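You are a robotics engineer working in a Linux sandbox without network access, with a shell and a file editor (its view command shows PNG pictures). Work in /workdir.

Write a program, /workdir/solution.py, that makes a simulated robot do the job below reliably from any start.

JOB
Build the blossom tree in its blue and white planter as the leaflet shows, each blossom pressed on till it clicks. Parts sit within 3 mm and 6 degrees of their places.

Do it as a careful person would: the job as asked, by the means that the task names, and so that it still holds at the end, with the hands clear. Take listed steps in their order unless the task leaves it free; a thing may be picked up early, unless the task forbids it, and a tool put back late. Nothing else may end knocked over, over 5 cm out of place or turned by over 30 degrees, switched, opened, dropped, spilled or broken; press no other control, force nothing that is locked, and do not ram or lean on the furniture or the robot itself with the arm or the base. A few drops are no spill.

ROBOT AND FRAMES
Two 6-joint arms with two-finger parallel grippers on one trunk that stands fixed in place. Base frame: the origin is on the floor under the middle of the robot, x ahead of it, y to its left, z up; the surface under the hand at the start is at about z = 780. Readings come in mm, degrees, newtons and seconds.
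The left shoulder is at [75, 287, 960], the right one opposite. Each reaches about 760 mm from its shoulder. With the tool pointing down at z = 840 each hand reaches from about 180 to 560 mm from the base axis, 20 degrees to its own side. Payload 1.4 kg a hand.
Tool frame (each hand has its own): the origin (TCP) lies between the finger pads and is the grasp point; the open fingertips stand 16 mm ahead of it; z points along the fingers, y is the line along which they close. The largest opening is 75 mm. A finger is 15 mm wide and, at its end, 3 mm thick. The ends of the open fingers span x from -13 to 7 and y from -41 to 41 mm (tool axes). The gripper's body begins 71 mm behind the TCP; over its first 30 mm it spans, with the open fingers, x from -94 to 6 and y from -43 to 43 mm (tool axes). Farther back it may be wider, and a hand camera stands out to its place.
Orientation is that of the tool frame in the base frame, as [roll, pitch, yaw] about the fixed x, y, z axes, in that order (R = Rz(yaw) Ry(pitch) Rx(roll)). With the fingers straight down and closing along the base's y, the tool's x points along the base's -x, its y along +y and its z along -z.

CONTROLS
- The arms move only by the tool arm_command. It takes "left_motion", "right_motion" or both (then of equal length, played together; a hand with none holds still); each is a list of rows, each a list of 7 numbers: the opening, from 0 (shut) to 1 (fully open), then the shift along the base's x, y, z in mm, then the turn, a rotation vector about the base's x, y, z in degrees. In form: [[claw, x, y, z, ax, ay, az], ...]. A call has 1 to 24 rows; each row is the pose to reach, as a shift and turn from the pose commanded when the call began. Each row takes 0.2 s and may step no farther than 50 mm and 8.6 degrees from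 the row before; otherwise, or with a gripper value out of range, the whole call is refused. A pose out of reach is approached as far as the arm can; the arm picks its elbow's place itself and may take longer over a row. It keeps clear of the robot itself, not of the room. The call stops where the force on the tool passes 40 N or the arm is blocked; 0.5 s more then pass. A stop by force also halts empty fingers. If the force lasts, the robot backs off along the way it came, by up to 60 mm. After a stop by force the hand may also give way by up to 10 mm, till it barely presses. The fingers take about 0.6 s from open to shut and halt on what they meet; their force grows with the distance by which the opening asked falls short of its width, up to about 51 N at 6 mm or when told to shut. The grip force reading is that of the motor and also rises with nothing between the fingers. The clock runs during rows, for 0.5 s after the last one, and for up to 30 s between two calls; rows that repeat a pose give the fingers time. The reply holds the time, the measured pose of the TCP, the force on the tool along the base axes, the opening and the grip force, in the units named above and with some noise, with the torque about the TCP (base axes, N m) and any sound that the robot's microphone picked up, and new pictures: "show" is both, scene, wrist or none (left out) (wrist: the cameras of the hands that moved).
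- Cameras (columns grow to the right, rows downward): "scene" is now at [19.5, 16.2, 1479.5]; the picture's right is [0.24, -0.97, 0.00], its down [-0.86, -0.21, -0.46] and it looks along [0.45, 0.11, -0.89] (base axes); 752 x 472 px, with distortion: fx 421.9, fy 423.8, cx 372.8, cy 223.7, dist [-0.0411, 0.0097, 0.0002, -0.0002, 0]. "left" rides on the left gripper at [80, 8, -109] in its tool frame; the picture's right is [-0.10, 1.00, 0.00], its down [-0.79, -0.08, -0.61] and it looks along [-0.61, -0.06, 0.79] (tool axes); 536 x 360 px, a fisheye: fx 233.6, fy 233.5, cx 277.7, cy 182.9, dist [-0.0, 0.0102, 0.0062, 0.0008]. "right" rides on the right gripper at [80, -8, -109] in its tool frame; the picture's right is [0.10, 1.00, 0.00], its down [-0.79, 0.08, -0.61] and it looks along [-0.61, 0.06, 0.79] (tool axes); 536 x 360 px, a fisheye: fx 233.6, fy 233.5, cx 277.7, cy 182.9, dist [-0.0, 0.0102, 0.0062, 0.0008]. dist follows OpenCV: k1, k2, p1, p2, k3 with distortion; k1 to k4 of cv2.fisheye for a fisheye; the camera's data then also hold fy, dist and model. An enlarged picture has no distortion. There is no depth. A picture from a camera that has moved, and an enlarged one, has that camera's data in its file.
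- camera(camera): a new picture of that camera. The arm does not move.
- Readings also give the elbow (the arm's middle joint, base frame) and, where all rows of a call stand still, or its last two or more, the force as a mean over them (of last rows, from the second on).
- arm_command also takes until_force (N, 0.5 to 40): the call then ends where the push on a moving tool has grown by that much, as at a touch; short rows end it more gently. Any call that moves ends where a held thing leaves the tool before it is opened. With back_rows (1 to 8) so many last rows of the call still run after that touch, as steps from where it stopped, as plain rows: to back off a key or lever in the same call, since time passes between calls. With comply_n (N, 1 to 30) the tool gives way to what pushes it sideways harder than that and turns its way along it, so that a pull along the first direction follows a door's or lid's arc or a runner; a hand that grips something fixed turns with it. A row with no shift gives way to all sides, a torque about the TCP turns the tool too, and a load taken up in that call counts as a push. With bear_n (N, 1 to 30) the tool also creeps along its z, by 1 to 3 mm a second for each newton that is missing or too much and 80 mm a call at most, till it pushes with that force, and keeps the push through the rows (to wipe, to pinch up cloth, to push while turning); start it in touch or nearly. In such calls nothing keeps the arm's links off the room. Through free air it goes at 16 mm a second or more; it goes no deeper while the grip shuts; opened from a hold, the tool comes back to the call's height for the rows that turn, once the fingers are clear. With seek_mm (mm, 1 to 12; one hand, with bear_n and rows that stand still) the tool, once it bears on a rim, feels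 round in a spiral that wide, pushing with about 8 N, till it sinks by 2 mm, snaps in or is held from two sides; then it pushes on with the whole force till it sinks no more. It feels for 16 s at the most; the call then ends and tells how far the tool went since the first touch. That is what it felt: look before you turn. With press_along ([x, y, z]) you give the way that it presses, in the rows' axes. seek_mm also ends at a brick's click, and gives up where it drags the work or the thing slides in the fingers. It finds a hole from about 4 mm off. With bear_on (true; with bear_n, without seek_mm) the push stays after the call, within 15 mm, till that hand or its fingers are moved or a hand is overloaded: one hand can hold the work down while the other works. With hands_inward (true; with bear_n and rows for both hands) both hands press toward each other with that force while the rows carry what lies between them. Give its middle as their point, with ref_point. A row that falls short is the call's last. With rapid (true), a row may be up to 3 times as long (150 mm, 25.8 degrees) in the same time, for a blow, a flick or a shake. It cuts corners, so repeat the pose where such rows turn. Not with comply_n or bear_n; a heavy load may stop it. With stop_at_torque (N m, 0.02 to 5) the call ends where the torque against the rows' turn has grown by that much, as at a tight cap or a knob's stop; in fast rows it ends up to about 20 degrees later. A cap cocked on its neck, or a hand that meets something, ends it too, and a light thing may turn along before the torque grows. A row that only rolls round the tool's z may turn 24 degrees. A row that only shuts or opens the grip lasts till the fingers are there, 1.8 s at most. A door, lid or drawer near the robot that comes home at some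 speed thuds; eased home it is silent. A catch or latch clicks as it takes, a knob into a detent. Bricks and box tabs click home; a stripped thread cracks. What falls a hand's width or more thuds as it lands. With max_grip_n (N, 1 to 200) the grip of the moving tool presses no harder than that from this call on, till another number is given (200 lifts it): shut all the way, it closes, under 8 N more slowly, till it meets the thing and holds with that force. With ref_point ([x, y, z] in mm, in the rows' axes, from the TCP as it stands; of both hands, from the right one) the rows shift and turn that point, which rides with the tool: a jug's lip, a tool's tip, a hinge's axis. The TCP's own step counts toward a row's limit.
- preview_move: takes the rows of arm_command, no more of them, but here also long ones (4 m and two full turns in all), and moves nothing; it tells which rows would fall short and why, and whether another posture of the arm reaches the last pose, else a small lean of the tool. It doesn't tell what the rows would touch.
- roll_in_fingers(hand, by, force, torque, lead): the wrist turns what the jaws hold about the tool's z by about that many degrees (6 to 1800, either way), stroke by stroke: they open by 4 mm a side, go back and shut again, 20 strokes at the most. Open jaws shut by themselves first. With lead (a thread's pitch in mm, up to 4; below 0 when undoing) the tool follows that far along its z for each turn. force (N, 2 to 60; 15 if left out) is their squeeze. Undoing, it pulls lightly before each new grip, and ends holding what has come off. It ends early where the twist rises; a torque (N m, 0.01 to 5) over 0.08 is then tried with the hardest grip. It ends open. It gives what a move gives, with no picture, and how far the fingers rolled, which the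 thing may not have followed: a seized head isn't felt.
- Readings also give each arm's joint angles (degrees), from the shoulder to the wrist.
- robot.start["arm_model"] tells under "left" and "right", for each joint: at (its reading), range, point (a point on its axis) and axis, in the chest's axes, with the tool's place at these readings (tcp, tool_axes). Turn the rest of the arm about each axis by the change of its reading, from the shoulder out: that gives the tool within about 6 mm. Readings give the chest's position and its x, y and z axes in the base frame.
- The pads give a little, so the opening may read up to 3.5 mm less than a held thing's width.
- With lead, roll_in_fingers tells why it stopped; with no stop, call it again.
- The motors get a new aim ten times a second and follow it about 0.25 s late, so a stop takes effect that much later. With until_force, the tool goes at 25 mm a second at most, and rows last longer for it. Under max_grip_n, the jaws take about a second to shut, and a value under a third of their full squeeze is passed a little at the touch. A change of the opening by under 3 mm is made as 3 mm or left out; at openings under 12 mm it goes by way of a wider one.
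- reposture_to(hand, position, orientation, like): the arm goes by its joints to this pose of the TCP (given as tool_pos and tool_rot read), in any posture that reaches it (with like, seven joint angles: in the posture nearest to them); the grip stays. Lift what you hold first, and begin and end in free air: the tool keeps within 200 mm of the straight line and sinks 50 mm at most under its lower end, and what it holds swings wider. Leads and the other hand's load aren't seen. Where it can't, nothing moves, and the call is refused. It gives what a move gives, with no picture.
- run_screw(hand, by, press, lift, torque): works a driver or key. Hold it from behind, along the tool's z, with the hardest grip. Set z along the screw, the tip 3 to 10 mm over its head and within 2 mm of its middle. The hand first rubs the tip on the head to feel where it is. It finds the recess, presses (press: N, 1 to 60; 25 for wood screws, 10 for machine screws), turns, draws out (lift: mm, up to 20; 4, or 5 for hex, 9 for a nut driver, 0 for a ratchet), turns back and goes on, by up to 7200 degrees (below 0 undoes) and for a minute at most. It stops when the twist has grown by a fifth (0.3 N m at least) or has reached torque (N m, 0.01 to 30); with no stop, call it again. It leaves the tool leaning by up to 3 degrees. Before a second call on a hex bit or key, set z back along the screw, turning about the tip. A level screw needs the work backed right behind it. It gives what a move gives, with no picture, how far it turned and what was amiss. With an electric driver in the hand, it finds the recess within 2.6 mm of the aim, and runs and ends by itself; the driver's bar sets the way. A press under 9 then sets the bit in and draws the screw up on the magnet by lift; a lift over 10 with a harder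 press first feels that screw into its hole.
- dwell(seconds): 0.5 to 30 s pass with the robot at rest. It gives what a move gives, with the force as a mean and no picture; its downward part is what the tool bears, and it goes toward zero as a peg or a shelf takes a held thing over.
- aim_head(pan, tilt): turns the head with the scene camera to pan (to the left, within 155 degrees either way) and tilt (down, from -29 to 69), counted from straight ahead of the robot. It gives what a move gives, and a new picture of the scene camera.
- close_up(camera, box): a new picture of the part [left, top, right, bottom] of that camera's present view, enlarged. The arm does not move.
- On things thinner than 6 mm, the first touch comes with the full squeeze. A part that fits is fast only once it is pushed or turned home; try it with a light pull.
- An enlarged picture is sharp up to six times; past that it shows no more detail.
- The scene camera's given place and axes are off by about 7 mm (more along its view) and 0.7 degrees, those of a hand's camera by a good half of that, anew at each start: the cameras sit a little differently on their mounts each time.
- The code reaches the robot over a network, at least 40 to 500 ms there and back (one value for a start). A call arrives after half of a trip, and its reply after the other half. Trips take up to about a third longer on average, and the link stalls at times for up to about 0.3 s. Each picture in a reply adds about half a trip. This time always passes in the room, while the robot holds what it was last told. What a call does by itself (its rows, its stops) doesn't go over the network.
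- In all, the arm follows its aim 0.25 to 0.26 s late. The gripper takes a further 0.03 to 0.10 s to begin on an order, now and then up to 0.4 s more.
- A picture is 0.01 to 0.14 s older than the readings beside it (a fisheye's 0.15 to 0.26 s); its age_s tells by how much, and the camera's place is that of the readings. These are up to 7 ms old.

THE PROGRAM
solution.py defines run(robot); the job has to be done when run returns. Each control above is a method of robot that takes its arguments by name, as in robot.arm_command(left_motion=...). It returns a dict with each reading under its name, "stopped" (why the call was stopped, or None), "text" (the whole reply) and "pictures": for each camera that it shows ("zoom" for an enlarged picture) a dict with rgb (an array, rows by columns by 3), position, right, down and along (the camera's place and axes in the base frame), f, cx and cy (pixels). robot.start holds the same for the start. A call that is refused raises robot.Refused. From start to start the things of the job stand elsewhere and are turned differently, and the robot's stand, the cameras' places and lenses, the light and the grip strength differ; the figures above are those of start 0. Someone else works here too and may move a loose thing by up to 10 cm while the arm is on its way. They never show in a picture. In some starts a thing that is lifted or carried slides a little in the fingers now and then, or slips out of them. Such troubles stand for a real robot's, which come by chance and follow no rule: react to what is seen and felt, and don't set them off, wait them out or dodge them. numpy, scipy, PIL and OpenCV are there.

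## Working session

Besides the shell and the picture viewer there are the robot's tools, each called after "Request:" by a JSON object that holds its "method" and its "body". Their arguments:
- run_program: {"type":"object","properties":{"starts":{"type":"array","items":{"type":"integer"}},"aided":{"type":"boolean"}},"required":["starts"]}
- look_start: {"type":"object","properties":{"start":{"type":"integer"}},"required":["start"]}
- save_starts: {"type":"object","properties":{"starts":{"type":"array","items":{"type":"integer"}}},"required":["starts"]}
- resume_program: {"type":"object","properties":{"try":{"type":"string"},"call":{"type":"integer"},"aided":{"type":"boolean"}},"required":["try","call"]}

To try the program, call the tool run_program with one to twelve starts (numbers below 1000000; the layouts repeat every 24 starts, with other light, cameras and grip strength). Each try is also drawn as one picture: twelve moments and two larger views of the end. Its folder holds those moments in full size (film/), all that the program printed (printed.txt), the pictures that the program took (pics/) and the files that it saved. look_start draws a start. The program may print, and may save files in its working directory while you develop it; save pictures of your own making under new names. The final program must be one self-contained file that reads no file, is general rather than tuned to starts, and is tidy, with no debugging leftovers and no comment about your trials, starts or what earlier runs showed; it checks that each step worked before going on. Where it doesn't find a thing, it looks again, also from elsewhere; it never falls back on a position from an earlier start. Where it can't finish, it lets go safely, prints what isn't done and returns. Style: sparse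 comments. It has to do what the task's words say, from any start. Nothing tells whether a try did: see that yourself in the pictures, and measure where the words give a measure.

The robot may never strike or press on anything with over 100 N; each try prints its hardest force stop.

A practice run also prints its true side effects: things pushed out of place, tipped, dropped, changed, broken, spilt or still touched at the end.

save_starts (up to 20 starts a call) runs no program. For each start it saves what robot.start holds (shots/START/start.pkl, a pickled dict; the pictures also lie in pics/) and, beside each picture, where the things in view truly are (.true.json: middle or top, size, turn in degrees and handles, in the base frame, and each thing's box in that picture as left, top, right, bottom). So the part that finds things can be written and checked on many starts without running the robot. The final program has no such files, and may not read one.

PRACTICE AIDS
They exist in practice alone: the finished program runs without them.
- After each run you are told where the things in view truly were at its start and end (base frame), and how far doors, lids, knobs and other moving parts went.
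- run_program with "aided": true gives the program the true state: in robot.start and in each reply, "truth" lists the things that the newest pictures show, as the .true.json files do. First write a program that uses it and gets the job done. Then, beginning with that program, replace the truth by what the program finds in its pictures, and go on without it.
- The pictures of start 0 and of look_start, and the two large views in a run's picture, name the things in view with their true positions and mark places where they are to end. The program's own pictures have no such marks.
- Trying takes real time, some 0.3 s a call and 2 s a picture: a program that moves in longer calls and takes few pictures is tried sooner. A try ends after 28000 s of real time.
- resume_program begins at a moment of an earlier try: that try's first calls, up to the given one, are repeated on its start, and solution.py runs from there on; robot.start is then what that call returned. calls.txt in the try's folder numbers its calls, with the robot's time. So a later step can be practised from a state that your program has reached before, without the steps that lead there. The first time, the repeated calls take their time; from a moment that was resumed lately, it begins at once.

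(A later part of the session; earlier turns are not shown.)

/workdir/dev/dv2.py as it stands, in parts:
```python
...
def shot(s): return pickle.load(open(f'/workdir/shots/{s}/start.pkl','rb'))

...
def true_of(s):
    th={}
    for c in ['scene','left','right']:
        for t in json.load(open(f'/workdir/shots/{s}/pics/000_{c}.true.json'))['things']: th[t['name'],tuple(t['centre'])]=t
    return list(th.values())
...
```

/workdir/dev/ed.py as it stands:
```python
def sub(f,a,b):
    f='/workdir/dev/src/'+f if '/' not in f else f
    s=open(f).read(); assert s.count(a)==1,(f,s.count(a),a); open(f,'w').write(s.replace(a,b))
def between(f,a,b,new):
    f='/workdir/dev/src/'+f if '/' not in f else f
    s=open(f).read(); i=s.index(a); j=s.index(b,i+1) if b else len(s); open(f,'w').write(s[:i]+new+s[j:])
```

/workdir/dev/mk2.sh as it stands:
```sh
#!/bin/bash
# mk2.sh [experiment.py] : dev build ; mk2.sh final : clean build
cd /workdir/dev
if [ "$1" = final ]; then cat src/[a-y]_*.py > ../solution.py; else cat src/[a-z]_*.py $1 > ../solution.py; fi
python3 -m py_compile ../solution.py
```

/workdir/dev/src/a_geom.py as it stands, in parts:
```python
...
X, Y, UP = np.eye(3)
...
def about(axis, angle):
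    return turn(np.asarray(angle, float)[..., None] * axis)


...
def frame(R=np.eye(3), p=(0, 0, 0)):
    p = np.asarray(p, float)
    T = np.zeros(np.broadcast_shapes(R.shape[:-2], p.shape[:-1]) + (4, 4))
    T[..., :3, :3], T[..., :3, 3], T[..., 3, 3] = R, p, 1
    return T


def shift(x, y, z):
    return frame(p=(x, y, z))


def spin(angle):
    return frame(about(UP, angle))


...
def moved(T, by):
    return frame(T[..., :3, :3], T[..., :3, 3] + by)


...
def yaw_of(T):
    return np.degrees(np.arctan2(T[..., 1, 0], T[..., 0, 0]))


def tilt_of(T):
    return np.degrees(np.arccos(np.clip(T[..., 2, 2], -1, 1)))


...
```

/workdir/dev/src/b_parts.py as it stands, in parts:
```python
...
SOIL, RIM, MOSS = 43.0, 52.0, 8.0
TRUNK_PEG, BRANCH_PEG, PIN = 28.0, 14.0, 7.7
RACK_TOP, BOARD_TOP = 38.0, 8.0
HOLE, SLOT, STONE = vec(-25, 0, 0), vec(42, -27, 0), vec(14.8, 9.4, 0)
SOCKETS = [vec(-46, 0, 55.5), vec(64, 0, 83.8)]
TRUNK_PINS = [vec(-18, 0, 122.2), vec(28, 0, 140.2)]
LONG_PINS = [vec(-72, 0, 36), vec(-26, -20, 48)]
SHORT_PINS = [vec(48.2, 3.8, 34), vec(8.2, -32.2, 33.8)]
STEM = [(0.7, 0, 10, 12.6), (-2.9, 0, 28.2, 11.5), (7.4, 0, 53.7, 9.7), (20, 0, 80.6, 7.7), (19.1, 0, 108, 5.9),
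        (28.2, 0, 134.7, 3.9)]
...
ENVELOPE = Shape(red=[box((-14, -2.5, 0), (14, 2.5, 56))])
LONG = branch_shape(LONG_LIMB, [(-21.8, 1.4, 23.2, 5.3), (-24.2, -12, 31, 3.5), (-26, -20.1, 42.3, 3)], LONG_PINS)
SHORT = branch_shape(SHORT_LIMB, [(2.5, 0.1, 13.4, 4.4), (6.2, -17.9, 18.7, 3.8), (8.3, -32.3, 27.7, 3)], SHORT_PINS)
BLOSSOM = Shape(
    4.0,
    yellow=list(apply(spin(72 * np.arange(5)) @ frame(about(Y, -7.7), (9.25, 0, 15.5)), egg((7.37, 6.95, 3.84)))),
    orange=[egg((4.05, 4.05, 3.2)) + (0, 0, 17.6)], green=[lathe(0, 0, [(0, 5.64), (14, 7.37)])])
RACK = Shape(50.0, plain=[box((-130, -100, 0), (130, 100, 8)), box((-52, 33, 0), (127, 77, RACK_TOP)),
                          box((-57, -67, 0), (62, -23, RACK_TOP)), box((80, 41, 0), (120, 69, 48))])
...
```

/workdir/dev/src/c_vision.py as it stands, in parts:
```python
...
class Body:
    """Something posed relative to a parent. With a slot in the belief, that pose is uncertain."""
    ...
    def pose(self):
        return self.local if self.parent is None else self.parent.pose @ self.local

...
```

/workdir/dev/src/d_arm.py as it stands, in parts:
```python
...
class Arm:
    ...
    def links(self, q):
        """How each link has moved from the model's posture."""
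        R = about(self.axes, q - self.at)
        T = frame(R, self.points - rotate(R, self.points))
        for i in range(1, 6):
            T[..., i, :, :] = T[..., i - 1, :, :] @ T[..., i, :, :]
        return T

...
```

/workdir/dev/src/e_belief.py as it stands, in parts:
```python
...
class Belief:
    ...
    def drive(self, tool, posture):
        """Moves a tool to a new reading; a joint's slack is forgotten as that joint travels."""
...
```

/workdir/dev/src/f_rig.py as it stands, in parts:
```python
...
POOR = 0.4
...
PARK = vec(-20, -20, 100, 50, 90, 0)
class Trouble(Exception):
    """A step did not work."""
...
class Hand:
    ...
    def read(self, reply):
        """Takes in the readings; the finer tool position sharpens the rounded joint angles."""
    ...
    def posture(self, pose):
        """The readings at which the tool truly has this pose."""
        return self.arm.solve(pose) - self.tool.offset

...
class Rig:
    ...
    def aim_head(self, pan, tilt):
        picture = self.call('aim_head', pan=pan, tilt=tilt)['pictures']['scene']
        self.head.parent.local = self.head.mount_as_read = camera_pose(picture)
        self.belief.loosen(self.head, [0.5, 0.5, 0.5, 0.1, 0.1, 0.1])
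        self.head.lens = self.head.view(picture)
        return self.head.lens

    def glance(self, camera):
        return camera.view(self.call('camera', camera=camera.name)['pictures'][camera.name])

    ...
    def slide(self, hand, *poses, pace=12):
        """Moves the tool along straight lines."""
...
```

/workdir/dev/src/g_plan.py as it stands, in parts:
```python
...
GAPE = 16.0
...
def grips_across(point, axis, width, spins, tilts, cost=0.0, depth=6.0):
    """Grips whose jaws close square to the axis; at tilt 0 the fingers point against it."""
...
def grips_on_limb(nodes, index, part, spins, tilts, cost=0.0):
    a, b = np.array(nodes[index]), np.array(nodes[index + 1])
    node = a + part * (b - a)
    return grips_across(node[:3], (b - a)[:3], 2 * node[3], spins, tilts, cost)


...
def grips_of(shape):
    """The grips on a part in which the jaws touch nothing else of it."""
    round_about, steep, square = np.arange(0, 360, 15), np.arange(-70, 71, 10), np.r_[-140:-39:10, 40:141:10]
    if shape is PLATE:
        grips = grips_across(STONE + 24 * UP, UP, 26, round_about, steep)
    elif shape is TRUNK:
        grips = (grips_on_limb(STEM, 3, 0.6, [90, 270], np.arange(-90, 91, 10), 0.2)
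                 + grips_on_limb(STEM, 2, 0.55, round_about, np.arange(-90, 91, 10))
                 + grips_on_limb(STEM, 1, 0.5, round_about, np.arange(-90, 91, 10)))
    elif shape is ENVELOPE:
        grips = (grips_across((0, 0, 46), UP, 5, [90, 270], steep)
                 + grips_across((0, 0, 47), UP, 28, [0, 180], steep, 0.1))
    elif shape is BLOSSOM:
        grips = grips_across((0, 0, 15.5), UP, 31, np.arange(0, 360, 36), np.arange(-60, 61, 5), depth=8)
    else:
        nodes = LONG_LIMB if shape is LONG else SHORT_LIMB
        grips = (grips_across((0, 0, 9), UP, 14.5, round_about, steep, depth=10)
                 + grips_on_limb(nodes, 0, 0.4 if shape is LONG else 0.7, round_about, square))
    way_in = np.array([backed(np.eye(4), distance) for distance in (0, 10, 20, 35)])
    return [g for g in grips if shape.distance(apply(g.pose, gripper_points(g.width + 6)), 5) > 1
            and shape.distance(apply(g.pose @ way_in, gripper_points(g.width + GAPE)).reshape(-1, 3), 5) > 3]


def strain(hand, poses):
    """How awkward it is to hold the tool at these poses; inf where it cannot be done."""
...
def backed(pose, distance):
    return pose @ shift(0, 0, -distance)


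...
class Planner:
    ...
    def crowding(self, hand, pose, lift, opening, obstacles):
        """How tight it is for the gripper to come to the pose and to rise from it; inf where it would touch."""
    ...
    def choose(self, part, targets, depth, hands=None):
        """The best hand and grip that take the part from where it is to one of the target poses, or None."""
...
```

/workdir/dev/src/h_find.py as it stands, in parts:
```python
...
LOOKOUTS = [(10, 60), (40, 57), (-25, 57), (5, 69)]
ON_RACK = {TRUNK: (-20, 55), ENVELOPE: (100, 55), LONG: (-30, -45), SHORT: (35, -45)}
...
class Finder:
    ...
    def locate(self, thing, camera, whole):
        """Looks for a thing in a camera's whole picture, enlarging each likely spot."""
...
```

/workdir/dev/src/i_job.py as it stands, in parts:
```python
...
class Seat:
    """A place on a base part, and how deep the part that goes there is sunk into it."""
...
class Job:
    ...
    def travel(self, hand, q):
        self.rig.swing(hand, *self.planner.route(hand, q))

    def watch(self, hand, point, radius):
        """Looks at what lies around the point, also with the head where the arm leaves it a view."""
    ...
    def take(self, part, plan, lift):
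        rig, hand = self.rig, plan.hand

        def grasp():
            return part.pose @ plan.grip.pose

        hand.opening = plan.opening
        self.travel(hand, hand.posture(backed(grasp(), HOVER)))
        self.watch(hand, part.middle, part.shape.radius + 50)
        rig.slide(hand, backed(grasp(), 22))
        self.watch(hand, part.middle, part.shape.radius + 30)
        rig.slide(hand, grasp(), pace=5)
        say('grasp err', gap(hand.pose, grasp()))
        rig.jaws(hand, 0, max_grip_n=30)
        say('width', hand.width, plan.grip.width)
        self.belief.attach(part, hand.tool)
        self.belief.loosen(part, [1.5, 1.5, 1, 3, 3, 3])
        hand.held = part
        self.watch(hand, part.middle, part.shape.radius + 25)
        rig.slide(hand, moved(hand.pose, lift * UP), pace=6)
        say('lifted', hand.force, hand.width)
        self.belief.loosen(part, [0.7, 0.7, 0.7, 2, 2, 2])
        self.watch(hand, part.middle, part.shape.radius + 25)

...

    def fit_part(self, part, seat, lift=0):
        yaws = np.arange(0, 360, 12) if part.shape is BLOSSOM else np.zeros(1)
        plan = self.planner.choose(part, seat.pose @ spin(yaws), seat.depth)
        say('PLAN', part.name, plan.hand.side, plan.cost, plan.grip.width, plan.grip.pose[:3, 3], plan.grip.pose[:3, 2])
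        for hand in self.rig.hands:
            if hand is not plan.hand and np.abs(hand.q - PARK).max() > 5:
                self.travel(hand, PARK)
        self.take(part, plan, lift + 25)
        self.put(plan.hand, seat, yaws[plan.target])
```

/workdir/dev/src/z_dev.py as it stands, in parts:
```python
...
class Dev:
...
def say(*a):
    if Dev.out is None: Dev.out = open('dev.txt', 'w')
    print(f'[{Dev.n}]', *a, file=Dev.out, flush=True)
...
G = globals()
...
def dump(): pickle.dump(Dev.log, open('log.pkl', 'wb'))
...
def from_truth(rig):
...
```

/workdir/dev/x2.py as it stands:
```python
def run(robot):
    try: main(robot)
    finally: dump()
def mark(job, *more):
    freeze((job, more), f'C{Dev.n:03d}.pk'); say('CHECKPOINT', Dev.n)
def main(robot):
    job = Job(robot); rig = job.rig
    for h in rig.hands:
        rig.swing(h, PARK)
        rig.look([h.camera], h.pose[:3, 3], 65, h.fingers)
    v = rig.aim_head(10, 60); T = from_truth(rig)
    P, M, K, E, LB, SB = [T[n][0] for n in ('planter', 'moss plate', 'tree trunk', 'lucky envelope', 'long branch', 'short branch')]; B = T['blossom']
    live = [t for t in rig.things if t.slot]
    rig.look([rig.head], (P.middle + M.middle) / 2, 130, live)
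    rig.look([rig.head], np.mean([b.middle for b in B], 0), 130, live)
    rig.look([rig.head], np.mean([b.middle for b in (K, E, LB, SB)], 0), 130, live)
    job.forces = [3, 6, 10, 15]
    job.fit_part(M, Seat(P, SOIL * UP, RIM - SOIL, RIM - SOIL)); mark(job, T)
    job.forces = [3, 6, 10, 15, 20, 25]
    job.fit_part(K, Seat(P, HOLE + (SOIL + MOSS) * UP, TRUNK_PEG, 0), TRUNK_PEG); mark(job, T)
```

```bash
cd /workdir/dev; cat > feas.py <<'EOF'
from dv2 import *
class FakeRobot:
    def __init__(s,st): s.start=st
def world(s):
    os.chdir('/tmp'); st=shot(s); job=Job(FakeRobot(st)); rig=job.rig
    Dev.truth=[t for t in true_of(s) if t['name'] not in('branch rack','lucky envelope','long branch','short branch')]
    T=from_truth(rig); K=T['tree trunk'][0]; K.local[2,3]=818
    rack=frame(about(UP,yaw_of(K.pose)),K.pose[:3,3])@shift(20,-55,-RACK_TOP); rig.things.append(Body(rack,shape=RACK,name='rack'))
    for n,sh in(('lucky envelope',ENVELOPE),('long branch',LONG),('short branch',SHORT)):
        b=Body(rack@shift(*ON_RACK[sh],RACK_TOP),None,sh,n); rig.things.append(b); T[n]=[b]
    for h in rig.hands:
        h.q=PARK.copy(); h.belief.drive(h.tool,h.q)
        for body, link in zip(h.limbs, h.arm.links(h.q)[1:]): body.local = link
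    return job,T
def describe(p,part,target):
    if p is None: return 'NONE'
    g=p.grip.pose; a=part.pose@g; b=target@g
    return '%s c%.1f w%.0f z%.0f t%.0f'%(p.hand.side[0],p.cost,p.grip.width,g[2,3],180-tilt_of(g))
if __name__=='__main__':
  for s in map(int,sys.argv[1:]) if sys.argv[1:] else range(24):
    job,T=world(s); P,M,K,E,LB,SB=[T[n][0] for n in('planter','moss plate','tree trunk','lucky envelope','long branch','short branch')]
    steps=[(M,Seat(P,SOIL*UP,9,9)),(K,Seat(P,HOLE+51*UP,28,0)),(E,Seat(P,SLOT+35*UP,16,16)),(LB,Seat(K,SOCKETS[0],14,0)),(SB,Seat(K,SOCKETS[1],14,0))]
    o=[];t0=time.time()
    for part,seat in steps:
        p=job.planner.choose(part,seat.pose[None],seat.depth); o.append(describe(p,part,seat.pose).ljust(22)); part.local=seat.pose
    pins=[(K,p) for p in TRUNK_PINS]+[(LB,p) for p in LONG_PINS]+[(SB,p) for p in SHORT_PINS]; B=list(T['blossom']); ob=''
    for base,at in pins:
        tg=base.pose@frame(p=at)@spin(np.arange(0,360,12))
        ps=[(p.cost,i,p) for i,b in enumerate(B) if (p:=job.planner.choose(b,tg,8))]
        if not ps: ob+=' NONE' if B else ' -'; continue
        c,i,p=min(ps); ob+=' %s%.1f/%.0f'%(p.hand.side[0],c,180-tilt_of(p.grip.pose)); B.pop(i).local=tg[p.target]
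    print('%2d'%s,'|'.join(o),ob,'%.0fs'%(time.time()-t0),flush=True)
EOF
python3 - <<'EOF'
from ed import *
sub('g_plan.py','''        grips = (grips_on_limb(STEM, 3, 0.6, [90, 270], np.arange(-90, 91, 10), 0.2)
                 + grips_on_limb(STEM, 2, 0.55, round_about, np.arange(-90, 91, 10))
                 + grips_on_limb(STEM, 1, 0.5, round_about, np.arange(-90, 91, 10)))''','''        grips = [grip for index, part, cost in ((1, 0.6, 0), (2, 0.5, 0), (2, 0.75, 0), (3, 0.6, 0.1), (4, 0.45, 0.3))
                 for grip in grips_on_limb(STEM, index, part, round_about, np.arange(-90, 91, 10), cost)]
        grips += [grip for at in SOCKETS for grip in grips_across(at - 7 * UP, UP, 15.2, [0, 90, 180, 270], steep, 0.6)]''')
EOF
cat ed.py; time python3 feas.py
```

```text
def sub(f,a,b):
    f='/workdir/dev/src/'+f if '/' not in f else f
    s=open(f).read(); assert s.count(a)==1,(f,s.count(a),a); open(f,'w').write(s.replace(a,b))
def between(f,a,b,new):
    f='/workdir/dev/src/'+f if '/' not in f else f
    s=open(f).read(); i=s.index(a); j=s.index(b,i+1) if b else len(s); open(f,'w').write(s[:i]+new+s[j:])
 0 l c0.1 w26 z29 t20    |l c0.5 w10 z125 t26   |l c3.4 w28 z48 t60    |NONE                  |NONE                    l0.1/20 l0.1/20 l0.1/20 l0.2/25 r0.2/15 l2.2/45 5s
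 1 r c0.5 w26 z28 t30    |l c1.4 w10 z124 t35   |l c2.8 w28 z48 t60    |NONE                  |NONE                    l0.5/30 r0.9/35 l0.1/20 l1.2/35 r0.1/25 r0.2/25 1s
 2 l c0.1 w26 z29 t20    |l c0.4 w10 z125 t26   |l c3.5 w28 z48 t60    |l c2.1 w11 z22 t4     |NONE                    l0.1/20 r0.1/20 l0.2/25 l0.3/15 r0.2/15 r0.9/20 2s
 3 r c0.5 w26 z28 t30    |l c1.3 w10 z124 t38   |l c2.8 w28 z48 t60    |NONE                  |NONE                    l1.4/40 r1.3/40 NONE NONE r0.5/30 r0.5/30 1s
 4 r c0.1 w26 z29 t20    |l c0.4 w13 z102 t22   |l c3.2 w28 z48 t60    |l c2.2 w11 z22 t4     |r c3.9 w10 z23 t42      r0.1/20 r0.1/20 l0.1/20 l0.1/20 r0.3/15 r1.5/25 2s
 5 l c0.4 w26 z29 t20    |l c0.5 w17 z72 t15    |l c3.4 w5 z52 t30     |l c3.4 w14 z18 t20    |NONE                    r0.1/20 r0.1/25 r0.1/20 r0.3/20 NONE NONE 4s
 6 l c0.1 w26 z29 t20    |l c0.4 w13 z102 t22   |l c3.3 w28 z48 t60    |l c2.4 w11 z22 t4     |NONE                    r0.1/20 r0.1/20 r0.5/30 r0.8/25 r0.7/15 NONE 4s
 7 r c0.1 w26 z29 t20    |l c1.2 w10 z124 t35   |l c2.9 w28 z48 t60    |NONE                  |r c3.4 w10 z23 t42      l0.5/30 r0.9/35 l1.3/40 l1.8/40 r0.1/25 r0.1/20 1s
 8 r c0.1 w26 z29 t20    |l c0.5 w10 z125 t25   |l c2.9 w28 z48 t60    |NONE                  |NONE                    r0.1/25 r0.1/25 l0.1/20 l0.2/25 r0.1/20 r0.3/25 1s
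 9 r c0.1 w26 z29 t20    |l c0.4 w10 z125 t26   |l c3.0 w28 z48 t60    |l c2.6 w11 z22 t4     |NONE                    r0.1/20 r0.1/20 l0.1/20 l0.1/20 r0.2/20 r2.0/5 2s
10 l c0.1 w26 z29 t20    |l c0.5 w17 z72 t15    |NONE                  |l c3.4 w14 z18 t20    |NONE                    l0.1/20 r1.3/35 r0.8/15 r2.7/30 NONE NONE 5s
11 l c0.1 w26 z29 t20    |l c0.6 w10 z125 t25   |l c2.8 w28 z48 t60    |NONE                  |NONE                    l0.1/25 l0.6/30 l0.1/20 l1.3/35 r0.9/35 r1.0/35 1s
12 r c0.6 w26 z29 t20    |l c1.3 w17 z72 t25    |NONE                  |NONE                  |NONE                    r0.1/20 r0.1/20 r0.1/20 r0.4/15 r0.3/15 r3.5/20 3s
13 l c0.1 w26 z29 t20    |l c0.5 w10 z125 t25   |l c3.0 w28 z48 t60    |l c2.8 w14 z19 t10    |r c4.4 w10 z23 t46      l0.1/20 l0.5/30 l0.1/20 r1.1/35 r0.1/20 r2.2/40 2s
14 r c0.2 w26 z29 t20    |l c0.5 w10 z125 t26   |l c3.2 w28 z48 t60    |NONE                  |NONE                    l0.1/20 l0.1/20 l0.1/20 l0.2/25 l0.3/25 r0.7/30 2s
15 l c0.3 w26 z29 t20    |NONE                  |NONE                  |l c3.4 w14 z18 t20    |NONE                    l0.1/20 l0.1/20 r0.1/20 l0.2/25 l0.2/25 l2.3/45 1s
16 r c0.1 w26 z29 t20    |l c1.0 w13 z101 t32   |r c3.1 w28 z48 t60    |r c4.4 w11 z19 t46    |r c3.7 w10 z23 t42      r0.1/25 r0.1/20 l0.1/20 l0.1/20 r0.1/20 r0.2/25 1s
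17 r c0.1 w26 z29 t20    |l c0.4 w13 z102 t22   |l c3.3 w28 z48 t60    |l c2.0 w11 z22 t4     |r c4.1 w10 z23 t42      r0.1/20 r0.1/20 r0.3/25 r0.5/25 r1.1/30 r2.9/10 5s
18 r c0.1 w26 z29 t20    |l c1.5 w15 z53 t30    |r c2.9 w28 z48 t60    |NONE                  |r c3.5 w10 z23 t42      r0.1/20 r0.1/20 r0.1/20 l0.1/20 r0.1/20 r0.2/20 1s
19 l c0.1 w26 z29 t20    |l c0.4 w13 z102 t22   |l c3.2 w28 z48 t60    |l c2.0 w11 z22 t4     |NONE                    r0.1/20 r0.1/20 l0.1/20 l0.1/20 r0.1/20 r0.1/20 1s
20 l c0.1 w26 z29 t20    |l c0.5 w13 z102 t22   |l c3.2 w28 z48 t60    |l c2.6 w11 z22 t4     |NONE                    l0.1/20 l0.1/20 l0.1/20 l0.6/20 r0.1/20 r0.2/20 2s
21 r c0.1 w26 z29 t20    |l c1.2 w10 z124 t35   |l c3.0 w28 z48 t60    |NONE                  |NONE                    l0.6/30 r1.0/35 l0.6/30 r1.9/40 r2.6/45 r3.3/35 2s
22 r c0.4 w26 z29 t20    |l c0.4 w13 z102 t22   |l c3.4 w28 z48 t60    |l c2.0 w11 z22 t4     |NONE                    l0.1/20 l0.1/20 l0.1/20 l0.1/25 l0.1/20 r0.2/20 1s
23 r c0.1 w26 z29 t20    |l c0.6 w10 z124 t29   |l c2.8 w28 z48 t60    |NONE                  |NONE                    l0.1/25 r0.9/35 l0.1/20 l0.4/20 r0.1/25 r0.7/20 1s
real	0m52.273s
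user	0m52.280s
sys	0m0.160s
```

```bash
cd /workdir/dev; python3 - <<'EOF'
from ed import *
sub('g_plan.py','''        grips = (grips_across((0, 0, 9), UP, 14.5, round_about, steep, depth=10)
                 + grips_on_limb(nodes, 0, 0.4 if shape is LONG else 0.7, round_about, square))''','''        places = ((0, 0.4, 0.1), (1, 0.5, 0.4), (1, 0.9, 0.5)) if shape is LONG else ((0, 0.7, 0.1), (1, 0.2, 0.3))
        grips = grips_across((0, 0, 9), UP, 14.5, round_about, steep, depth=10)
        grips += [grip for index, part, cost in places for grip in grips_on_limb(nodes, index, part, round_about, square, cost)]''')
sub('g_plan.py','''        grips = (grips_across((0, 0, 46), UP, 5, [90, 270], steep)
                 + grips_across((0, 0, 47), UP, 28, [0, 180], steep, 0.1))''','''        grips = (grips_across((0, 0, 48), UP, 5, [90, 270], steep, depth=9)
                 + grips_across((0, 0, 49), UP, 28, [0, 180], np.arange(-70, 71, 5), 0.1, depth=9))''')
EOF
cat > u9.py <<'EOF'
from feas import *
import collections
def why(s,name):
    job,T=world(s); P,M,K,E,LB,SB=[T[n][0] for n in('planter','moss plate','tree trunk','lucky envelope','long branch','short branch')]
    steps=[(M,Seat(P,SOIL*UP,9,9)),(K,Seat(P,HOLE+51*UP,28,0)),(E,Seat(P,SLOT+35*UP,16,16)),(LB,Seat(K,SOCKETS[0],14,0)),(SB,Seat(K,SOCKETS[1],14,0))]
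    for part,seat in steps:
        if part.name.startswith(name): break
        part.local=seat.pose
    pl=job.planner; others=[t for t in job.rig.things if t is not part]; G=grips_of(part.shape); poses=np.array([g.pose for g in G]); print(len(G),'grips')
    for h in job.rig.hands:
        a=strain(h,part.pose@poses); b=strain(h,seat.pose@poses); c=strain(h,moved(seat.pose@poses,(seat.depth+25)*UP))
        print(h.side,np.isfinite(a).sum(),np.isfinite(b).sum(),np.isfinite(b+c).sum(),np.isfinite(a+b+c).sum())
        rows=[]
        for i in np.nonzero(np.isfinite(b+c))[0]:
            g=G[i]; cb=pl.crowding(h,seat.pose@g.pose,seat.depth+25,g.width+12,others)
            if not np.isfinite(cb): continue
            ca=pl.crowding(h,part.pose@g.pose,seat.depth+25,g.width+GAPE,others) if np.isfinite(a[i]) else np.inf
            rows.append((min(a[i]+ca,9)+b[i]+cb,'w%.0f p%s z%s x%s  pick %.1f+%.1f put %.1f+%.1f q%s'%(g.width,g.pose[:3,3].round(),g.pose[:3,2].round(1),g.pose[:3,0].round(1),a[i],ca,b[i],cb,h.posture(seat.pose@g.pose).round())))
        print(len(rows),'free at the seat')
        for r in sorted(rows)[:6]: print('  ',r[1])
why(int(sys.argv[1]),sys.argv[2])
EOF
python3 u9.py 1 lucky; python3 u9.py 1 long; python3 u9.py 1 short
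```

```text
88 grips
left 38 19 18 16
4 free at the seat
   w28 p[ 0. -9. 53.] z[ 0.   0.8 -0.6] x[ 0.  -0.6 -0.8]  pick 1.0+0.1 put 1.2+0.2 q[ 46.  37.  96.  -0. 122.  26.]
   w28 p[ 0. -9. 52.] z[ 0.   0.9 -0.5] x[ 0.  -0.5 -0.9]  pick 1.0+0.2 put 1.3+0.2 q[ 47.  36. 101. -10. 125.  23.]
   w28 p[ 0. -9. 51.] z[ 0.   0.9 -0.4] x[ 0.  -0.4 -0.9]  pick 1.0+0.2 put 1.3+0.3 q[ 48.  36. 106. -20. 127.  21.]
   w28 p[ 0. -9. 50.] z[ 0.   0.9 -0.3] x[ 0.  -0.3 -0.9]  pick 1.0+0.3 put 1.3+0.3 q[ 49.  37. 110. -31. 129.  17.]
right 3 20 18 3
6 free at the seat
   w5 p[ 9. -0. 51.] z[-0.9  0.  -0.5] x[ 0.5 -0.  -0.9]  pick 1.2+0.2 put 1.6+1.4 q[ 17.  37.  96.  12.  37. -49.]
   w5 p[ 9. -0. 49.] z[-0.9  0.  -0.3] x[ 0.3 -0.  -0.9]  pick 1.2+0.4 put 2.0+1.3 q[ 15.  38. 104.  -6.  29. -42.]
   w28 p[ 0. -9. 52.] z[ 0.   0.9 -0.5] x[ 0.  -0.5 -0.9]  pick inf+inf put 1.4+0.2 q[ 42.  30. 111. -10. 130.  29.]
   w28 p[ 0. -9. 53.] z[ 0.   0.8 -0.6] x[ 0.  -0.6 -0.8]  pick inf+inf put 1.3+0.2 q[ 41.  30. 106.  -0. 127.  32.]
   w28 p[ 0. -9. 51.] z[ 0.   0.9 -0.4] x[ 0.  -0.4 -0.9]  pick inf+inf put 1.4+0.3 q[ 43.  31. 115. -20. 133.  26.]
   w28 p[ 0. -9. 50.] z[ 0.   0.9 -0.3] x[ 0.  -0.3 -0.9]  pick inf+inf put 1.5+0.3 q[ 44.  32. 118. -31. 136.  22.]
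326 grips
left 85 40 40 24
38 free at the seat
   w9 p[-44.   0.  27.] z[-0.   0.5 -0.9] x[ 1.  -0.1 -0.1]  pick 0.2+0.1 put 0.3+0.0 q[19. 28. 92. 31. 99. 97.]
   w9 p[-44.   2.  28.] z[-0.1  0.3 -1. ] x[ 1.  -0.1 -0.1]  pick 0.2+0.0 put 0.4+0.0 q[19. 41. 65. 59. 98. 96.]
   w9 p[-45.   0.  28.] z[ 0.1  0.5 -0.9] x[ 1.  -0.1  0.1]  pick 0.4+0.1 put 0.4+0.0 q[15. 28. 93. 28. 87. 93.]
   w10 p[-33.  -2.  27.] z[-0.   0.7 -0.7] x[ 1.  -0.  -0.1]  pick 0.3+0.5 put 0.3+0.0 q[ 22.  21. 111.   4. 103.  98.]
   w9 p[-43.  -1.  26.] z[-0.2  0.7 -0.7] x[ 1.   0.1 -0.2]  pick 0.4+0.1 put 0.6+0.0 q[ 25.  22. 109.   7. 115. 101.]
   w10 p[-34.  -1.  28.] z[ 0.1  0.5 -0.9] x[ 1.  -0.1  0.1]  pick 0.4+0.4 put 0.4+0.0 q[17. 28. 93. 28. 88. 94.]
right 1 27 22 1
7 free at the seat
   w10 p[-31.  -2.  26.] z[-0.4  0.7 -0.6] x[ 0.9  0.2 -0.3]  pick inf+inf put 0.4+0.0 q[ 48.  51.  63.  19. 110. -50.]
   w9 p[-42.  -0.  26.] z[-0.4  0.7 -0.6] x[ 0.9  0.2 -0.3]  pick inf+inf put 0.4+0.0 q[ 49.  54.  57.  21. 110. -50.]
   w10 p[-31.  -1.  26.] z[-0.5  0.6 -0.6] x[ 0.9  0.3 -0.4]  pick inf+inf put 0.6+0.0 q[ 46.  45.  77.   4. 100. -54.]
   w9 p[-41.   0.  25.] z[-0.5  0.6 -0.6] x[ 0.9  0.3 -0.4]  pick inf+inf put 0.6+0.0 q[ 47.  47.  73.   6. 101. -53.]
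   w9 p[-43.  -2.  23.] z[-0.2  1.  -0. ] x[1.  0.2 0.1]  pick inf+inf put 1.5+0.0 q[ 55.  67.  75. -50. 139. -93.]
   w9 p[-41.   1.  24.] z[-0.7  0.6 -0.5] x[ 0.7  0.4 -0.5]  pick inf+inf put 0.8+1.3 q[ 44.  44.  83.  -7.  90. -55.]
346 grips
left 64 10 8 2
8 free at the seat
   w9 p[26.  1. 27.] z[ 0.2  0.5 -0.8] x[-1.   0.  -0.3]  pick 0.3+0.5 put 0.1+0.0 q[ 43.  52.  45.  50.  96. -51.]
   w9 p[27. -1. 25.] z[ 0.1  0.9 -0.5] x[-1.   0.  -0.3]  pick inf+inf put 0.7+0.0 q[ 50.  39.  87.  -2. 119. -54.]
   w9 p[27. -2. 23.] z[ 0.1  1.  -0.2] x[-1.   0.  -0.3]  pick inf+inf put 1.2+0.0 q[ 52.  42.  95. -29. 130. -61.]
   w9 p[27. -2. 22.] z[0. 1. 0.] x[-1.   0.  -0.3]  pick inf+inf put 1.6+0.0 q[ 54.  52.  96. -58. 137. -74.]
   w9 p[28. -2. 22.] z[-0.2  1.  -0. ] x[-0.9 -0.2 -0.3]  pick inf+inf put 1.8+0.0 q[ 55.  54.  86. -46. 148. -70.]
   w10 p[15. -3. 21.] z[-0.1  0.8 -0.6] x[-0.9 -0.3 -0.2]  pick 1.0+inf put 0.7+1.2 q[ 51.  49.  63.  26. 132. -37.]
right 14 38 37 7
37 free at the seat
   w9 p[34.  1. 26.] z[-0.5  0.7 -0.5] x[ 0.8  0.6 -0.1]  pick 0.9+1.0 put 0.3+0.0 q[ 31.  17. 119. -13.  90. -83.]
   w9 p[34.  1. 25.] z[-0.6  0.7 -0.4] x[0.8 0.6 0.1]  pick 0.8+1.1 put 0.5+0.0 q[ 32.  20. 130. -38.  91. -93.]
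   w9 p[34.  2. 27.] z[-0.4  0.4 -0.8] x[ 0.9  0.3 -0.3]  pick inf+inf put 0.1+0.0 q[ 28.  27.  87.  32.  82. -67.]
   w9 p[34.  3. 27.] z[-0.4  0.2 -0.9] x[ 0.9  0.2 -0.4]  pick inf+inf put 0.1+0.0 q[ 26.  38.  64.  54.  76. -62.]
   w9 p[33.  3. 28.] z[-0.2  0.2 -0.9] x[ 1.   0.1 -0.2]  pick inf+inf put 0.2+0.0 q[ 29.  44.  52.  64.  86. -59.]
   w9 p[30. -0. 27.] z[-0.5  0.5 -0.7] x[-0.9 -0.4  0.2]  pick inf+inf put 0.4+0.0 q[ 18.  21. 108.   7.  79.  97.]
```

```bash
cd /workdir/dev; sed -i 's/pins=\[(K,p) for p in TRUNK_PINS\]+\[(LB,p) for p in LONG_PINS\]+\[(SB,p) for p in SHORT_PINS\];/pins=[(K,p) for p in TRUNK_PINS]+[(LB,p) for p in LONG_PINS]+[(SB,p) for p in SHORT_PINS]; pins.sort(key=lambda p:(lambda a:a[2]-a[0])(apply(p[0].pose,p[1])));/' feas.py; time python3 feas.py
```

```text
 0 l c0.1 w26 z29 t20    |l c0.5 w10 z125 t26   |l c2.8 w28 z53 t55    |l c1.2 w9 z28 t17     |l c1.2 w9 z28 t16       l0.1/20 r0.1/20 l0.1/20 l0.2/25 r0.5/25 l2.2/45 5s
 1 r c0.5 w26 z28 t30    |l c1.4 w10 z124 t35   |l c2.6 w28 z53 t55    |l c1.1 w9 z27 t31     |l c1.2 w9 z27 t34       l0.1/20 l0.1/20 l1.1/35 r0.1/25 r0.9/35 r0.2/25 1s
 2 l c0.1 w26 z29 t20    |l c0.4 w10 z125 t26   |l c2.9 w28 z53 t55    |l c1.4 w9 z28 t17     |l c0.9 w9 z28 t22       l0.1/20 r0.1/20 l0.2/25 l0.6/20 r0.4/20 r1.0/20 2s
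 3 r c0.5 w26 z28 t30    |l c1.3 w10 z124 t38   |l c2.6 w28 z53 t55    |l c1.1 w9 z27 t31     |r c2.4 w9 z25 t68       l0.6/30 r1.8/45 r1.9/45 r0.5/30 r1.4/40 r0.9/30 1s
 4 r c0.1 w26 z29 t20    |l c0.4 w13 z102 t22   |l c3.0 w28 z53 t55    |l c1.3 w9 z28 t17     |r c0.6 w9 z27 t24       l0.1/20 r0.1/25 r0.1/20 r0.1/20 r0.4/20 r1.6/30 2s
 5 l c0.4 w26 z29 t20    |l c0.5 w17 z72 t15    |l c3.6 w5 z57 t30     |l c1.8 w9 z28 t21     |l c1.1 w9 z27 t24       l0.1/20 l0.5/30 r0.1/20 r0.1/20 r1.5/15 NONE 4s
 6 l c0.1 w26 z29 t20    |l c0.4 w13 z102 t22   |l c2.9 w28 z53 t55    |l c2.1 w9 z28 t33     |l c1.4 w9 z27 t34       l0.1/25 r0.1/20 r0.1/20 r0.8/25 r0.9/20 NONE 4s
 7 r c0.1 w26 z29 t20    |l c1.2 w10 z124 t35   |l c2.7 w28 z53 t55    |l c1.1 w9 z27 t46     |r c1.7 w9 z26 t42       l0.1/20 r1.3/40 l1.3/40 r0.1/25 r1.1/35 r0.1/20 1s
 8 r c0.1 w26 z29 t20    |l c0.5 w10 z125 t25   |l c2.7 w28 z53 t55    |l c1.1 w9 z27 t31     |l c1.1 w9 z27 t34       l0.1/20 l0.1/20 r0.1/25 r0.1/20 r0.1/25 r0.3/20 1s
 9 r c0.1 w26 z29 t20    |l c0.4 w10 z125 t26   |l c2.8 w28 z53 t55    |l c1.4 w9 z28 t17     |l c1.0 w9 z28 t22       l0.1/20 r0.1/25 r0.1/20 r0.1/20 l0.1/25 r2.0/5 2s
10 l c0.1 w26 z29 t20    |l c0.5 w17 z72 t15    |NONE                  |l c1.8 w9 z28 t21     |l c0.9 w9 z27 t24       r0.1/20 r0.9/15 r1.4/40 r3.1/30 NONE NONE 5s
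11 l c0.1 w26 z29 t20    |l c0.6 w10 z125 t25   |l c2.6 w28 z53 t55    |l c1.1 w9 z27 t31     |l c1.2 w9 z27 t34       l0.1/20 r0.9/35 l0.1/25 l0.1/20 l1.2/35 r1.0/35 1s
12 r c0.6 w26 z29 t20    |l c1.3 w17 z72 t25    |NONE                  |NONE                  |l c1.8 w9 z28 t15       r0.1/20 r0.1/20 l0.1/20 r0.3/15 r0.4/15 r2.7/15 3s
13 l c0.1 w26 z29 t20    |l c0.5 w10 z125 t25   |l c2.8 w28 z53 t55    |l c1.5 w9 z28 t31     |l c1.0 w9 z27 t34       l0.1/20 r0.1/20 l0.1/20 r1.1/35 r0.5/30 r2.2/40 2s
14 r c0.2 w26 z29 t20    |l c0.5 w10 z125 t26   |l c2.9 w28 z53 t55    |l c1.1 w9 z27 t31     |l c2.4 w9 z28 t31       l0.1/20 r0.1/20 l0.1/20 l0.2/25 l0.4/20 r0.7/30 2s
15 l c0.3 w26 z29 t20    |NONE                  |NONE                  |l c1.8 w9 z28 t21     |l c1.6 w9 z27 t24       l0.1/20 l0.2/25 r0.1/20 l0.1/20 l0.2/20 r1.8/45 1s
16 r c0.1 w26 z29 t20    |l c1.0 w13 z101 t32   |r c2.9 w28 z53 t55    |r c1.9 w9 z25 t55     |r c0.8 w9 z27 t27       l0.1/20 r0.1/20 r0.1/25 l0.1/20 r0.1/20 r0.2/20 1s
17 r c0.1 w26 z29 t20    |l c0.4 w13 z102 t22   |l c3.0 w28 z53 t55    |l c2.0 w9 z28 t33     |r c0.8 w9 z27 t27       l0.1/20 r0.1/20 r0.2/20 r0.5/25 r1.1/30 r2.9/10 5s
18 r c0.1 w26 z29 t20    |l c1.5 w15 z53 t30    |r c2.7 w28 z53 t55    |l c1.6 w9 z26 t47     |r c1.3 w9 z27 t35       r0.1/20 r0.1/20 r0.1/20 r0.1/20 r0.2/20 l0.2/25 1s
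19 l c0.1 w26 z29 t20    |l c0.4 w13 z102 t22   |l c2.9 w28 z53 t55    |l c1.4 w9 z28 t31     |r c0.7 w9 z27 t27       l0.1/20 r0.1/25 r0.1/20 r0.1/20 r0.1/20 r0.1/20 1s
20 l c0.1 w26 z29 t20    |l c0.5 w13 z102 t22   |l c2.9 w28 z53 t55    |l c1.7 w9 z28 t33     |l c1.0 w9 z28 t22       r0.1/20 l0.1/20 l0.1/20 l0.6/10 r0.1/25 r0.9/15 2s
21 r c0.1 w26 z29 t20    |l c1.2 w10 z124 t35   |l c2.8 w28 z53 t55    |l c1.2 w9 z27 t46     |r c0.8 w9 z27 t27       l0.6/30 r0.1/25 l0.6/30 r1.8/40 r2.7/45 r3.3/35 2s
22 r c0.4 w26 z29 t20    |l c0.4 w13 z102 t22   |l c3.1 w28 z53 t55    |l c2.1 w11 z22 t4     |l c1.2 w9 z27 t34       l0.1/20 l0.1/20 l0.1/25 l0.1/20 l0.5/15 r1.0/35 2s
23 r c0.1 w26 z29 t20    |l c0.6 w10 z124 t29   |l c2.6 w28 z53 t55    |l c1.1 w9 z27 t31     |l c1.2 w9 z27 t34       l0.1/20 l0.1/20 l0.4/25 r0.1/25 r1.0/35 r0.5/20 1s
real	0m54.255s
user	0m54.226s
sys	0m0.184s
```

```bash
cd /workdir/dev; python3 - <<'EOF'
from ed import *
sub('i_job.py','''        self.watch(hand, part.middle, part.shape.radius + 50)
        rig.slide(hand, backed(grasp(), 22))''','''        if self.watch(hand, part.middle, part.shape.radius + 50).get(part, 0) < POOR:
            return False
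        rig.slide(hand, backed(grasp(), 22))''')
sub('i_job.py','''        self.watch(hand, part.middle, part.shape.radius + 25)

    def put(''','''        self.watch(hand, part.middle, part.shape.radius + 25)
        return True

    def put(''')
between('i_job.py','''    def fit_part(self''',None,'''    def park(self, hand):
        if np.abs(hand.q - PARK).max() > 5:
            self.travel(hand, PARK)

    def search(self, thing):
        rig = self.rig
        for hand in rig.hands:
            if np.abs(hand.q - PARK).max() > 5 and self.finder.locate(thing, hand.camera, rig.glance(hand.camera)):
                return
        for hand in rig.hands:
            self.park(hand)
        for lookout in LOOKOUTS:
            if self.finder.locate(thing, rig.head, rig.aim_head(*lookout)):
                return
        raise Trouble(f'the {thing.name} is nowhere to be seen')

    def fit_part(self, part, seat, lift=0):
        yaws = np.arange(0, 360, 12) if part.shape is BLOSSOM else np.zeros(1)
        while True:
            plan = self.planner.choose(part, seat.pose @ spin(yaws), seat.depth)
            say('PLAN', part.name, plan.hand.side, plan.cost, plan.grip.width, plan.grip.pose[:3, 3], plan.grip.pose[:3, 2])
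            for hand in self.rig.hands:
                if hand is not plan.hand:
                    self.park(hand)
            if self.take(part, plan, lift + 25):
                break
            self.search(part)
        mark(self, plan, seat)
        self.put(plan.hand, seat, yaws[plan.target])
''')
s=open('x2.py').read()
i=s.index('def mark'); j=s.index('def main')
open('src/z_dev.py','a').write(s[i:j])
open('x2.py','w').write(s[j:]+'''    job.fit_part(E, Seat(P, SLOT + (SOIL + MOSS - 16) * UP, 16, 16), 30); mark(job, T)
    job.fit_part(LB, Seat(K, SOCKETS[0], BRANCH_PEG, 0), BRANCH_PEG); mark(job, T)
    job.fit_part(SB, Seat(K, SOCKETS[1], BRANCH_PEG, 0), BRANCH_PEG); mark(job, T)
''')
EOF
sed -i 's/job.forces = \[3, 6, 10, 15, 20, 25\]/job.forces = [3, 6, 10, 15]/' x2.py; ./mk2.sh x2.py
```

```text
(no output)
```

Request:
{"method": "run_program", "body": {"starts": [1], "aided": true}}

```text
start 1: the program crashed; ended at 0 s after 0 calls; force stops 0; side effects: none; picture: runs/020_start1/film.png
truly, at the start (base frame, mm): planter middle [525.0, 1.0, 806.0], turned -96.0 degrees; moss plate middle [379.0, 59.0, 801.0], turned -73.0 degrees; tree trunk middle [499.0, 330.0, 878.0], turned -102.0 degrees; lucky envelope middle [477.0, 221.0, 846.0], turned -102.0 degrees; long branch middle [404.0, 406.0, 837.0], turned -102.0 degrees; short branch middle [373.0, 284.0, 831.0], turned -102.0 degrees; blossom middle [386.0, -87.0, 790.0], turned 91.0 degrees; blossom middle [406.0, -296.0, 798.0], turned 59.0 degrees; blossom middle [332.0, -315.0, 790.0], turned -179.0 degrees; blossom middle [495.0, -147.0, 790.0], turned 35.0 degrees; blossom middle [361.0, -141.0, 790.0], turned 99.0 degrees; blossom middle [513.0, -257.0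, 798.0], turned 177.0 degrees; branch rack middle [443.0, 330.0, 804.0], turned -102.0 degrees; blossom board middle [461.0, -251.0, 786.0], turned -90.0 degrees; parcel middle [645.0, 60.0, 805.0], turned -90.0 degrees; parcel middle [645.0, -80.0, 810.0], turned -90.0 degrees
truly, at the end (base frame, mm): planter middle [525.0, 1.0, 806.0], turned -96.0 degrees; moss plate middle [379.0, 59.0, 801.0], turned -73.0 degrees; tree trunk middle [499.0, 330.0, 878.0], turned -102.0 degrees; lucky envelope middle [477.0, 221.0, 846.0], turned -102.0 degrees; long branch middle [404.0, 406.0, 837.0], turned -102.0 degrees; short branch middle [373.0, 284.0, 831.0], turned -102.0 degrees; blossom middle [386.0, -87.0, 790.0], turned 91.0 degrees; blossom middle [406.0, -296.0, 798.0], turned 59.0 degrees; blossom middle [332.0, -315.0, 790.0], turned -179.0 degrees; blossom middle [495.0, -147.0, 790.0], turned 35.0 degrees; blossom middle [361.0, -141.0, 790.0], turned 99.0 degrees; blossom middle [513.0, -257.0, 798.0], turned 177.0 degrees; branch rack middle [443.0, 330.0, 804.0], turned -102.0 degrees; blossom board middle [461.0, -251.0, 786.0], turned -90.0 degrees; parcel middle [645.0, 60.0, 805.0], turned -90.0 degrees; parcel middle [645.0, -80.0, 810.0], turned -90.0 degrees
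Traceback (most recent call last):
KeyError: 'run'
```

```bash
cd /workdir/dev; cat >> src/z_dev.py <<'EOF'
def run(robot):
    try: main(robot)
    finally: dump()
EOF
./mk2.sh x2.py
```

```text
(no output)
```

Request:
{"method": "run_program", "body": {"starts": [1], "aided": true}}

```text
start 1: the program ran to its end; ended at 417 s after 236 calls; force stops 0; side effects: none; picture: runs/021_start1/film.png
truly, at the start (base frame, mm): planter middle [525.0, 1.0, 806.0], turned -96.0 degrees; moss plate middle [379.0, 59.0, 801.0], turned -73.0 degrees; tree trunk middle [499.0, 330.0, 878.0], turned -102.0 degrees; lucky envelope middle [477.0, 221.0, 846.0], turned -102.0 degrees; long branch middle [404.0, 406.0, 837.0], turned -102.0 degrees; short branch middle [373.0, 284.0, 831.0], turned -102.0 degrees; blossom middle [386.0, -87.0, 790.0], turned 91.0 degrees; blossom middle [406.0, -296.0, 798.0], turned 59.0 degrees; blossom middle [332.0, -315.0, 790.0], turned -179.0 degrees; blossom middle [495.0, -147.0, 790.0], turned 35.0 degrees; blossom middle [361.0, -141.0, 790.0], turned 99.0 degrees; blossom middle [513.0, -257.0, 798.0], turned 177.0 degrees; branch rack middle [443.0, 330.0, 804.0], turned -102.0 degrees; blossom board middle [461.0, -251.0, 786.0], turned -90.0 degrees; parcel middle [645.0, 60.0, 805.0], turned -90.0 degrees; parcel middle [645.0, -80.0, 810.0], turned -90.0 degrees
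truly, at the end (base frame, mm): planter middle [525.0, 1.0, 806.0], turned -96.0 degrees; moss plate middle [524.0, 1.0, 847.0], turned -96.0 degrees; tree trunk middle [527.0, 17.0, 894.0], turned -96.0 degrees; lucky envelope middle [490.0, -37.0, 846.0], turned -96.0 degrees; long branch middle [528.0, 109.0, 909.0], turned -96.0 degrees; short branch middle [515.0, -107.0, 803.0], turned 13.0 degrees; blossom middle [386.0, -87.0, 790.0], turned 91.0 degrees; blossom middle [406.0, -296.0, 798.0], turned 59.0 degrees; blossom middle [332.0, -315.0, 790.0], turned -179.0 degrees; blossom middle [477.0, -179.0, 791.0], turned 126.0 degrees; blossom middle [361.0, -141.0, 790.0], turned 99.0 degrees; blossom middle [513.0, -257.0, 798.0], turned 177.0 degrees; parcel middle [645.0, -80.0, 810.0], turned -90.0 degrees; parcel middle [645.0, 60.0, 805.0], turned -90.0 degrees; parcel middle [645.0, -210.0, 815.0], turned -90.0 degrees; blossom board middle [461.0, -251.0, 786.0], turned -90.0 degrees
```

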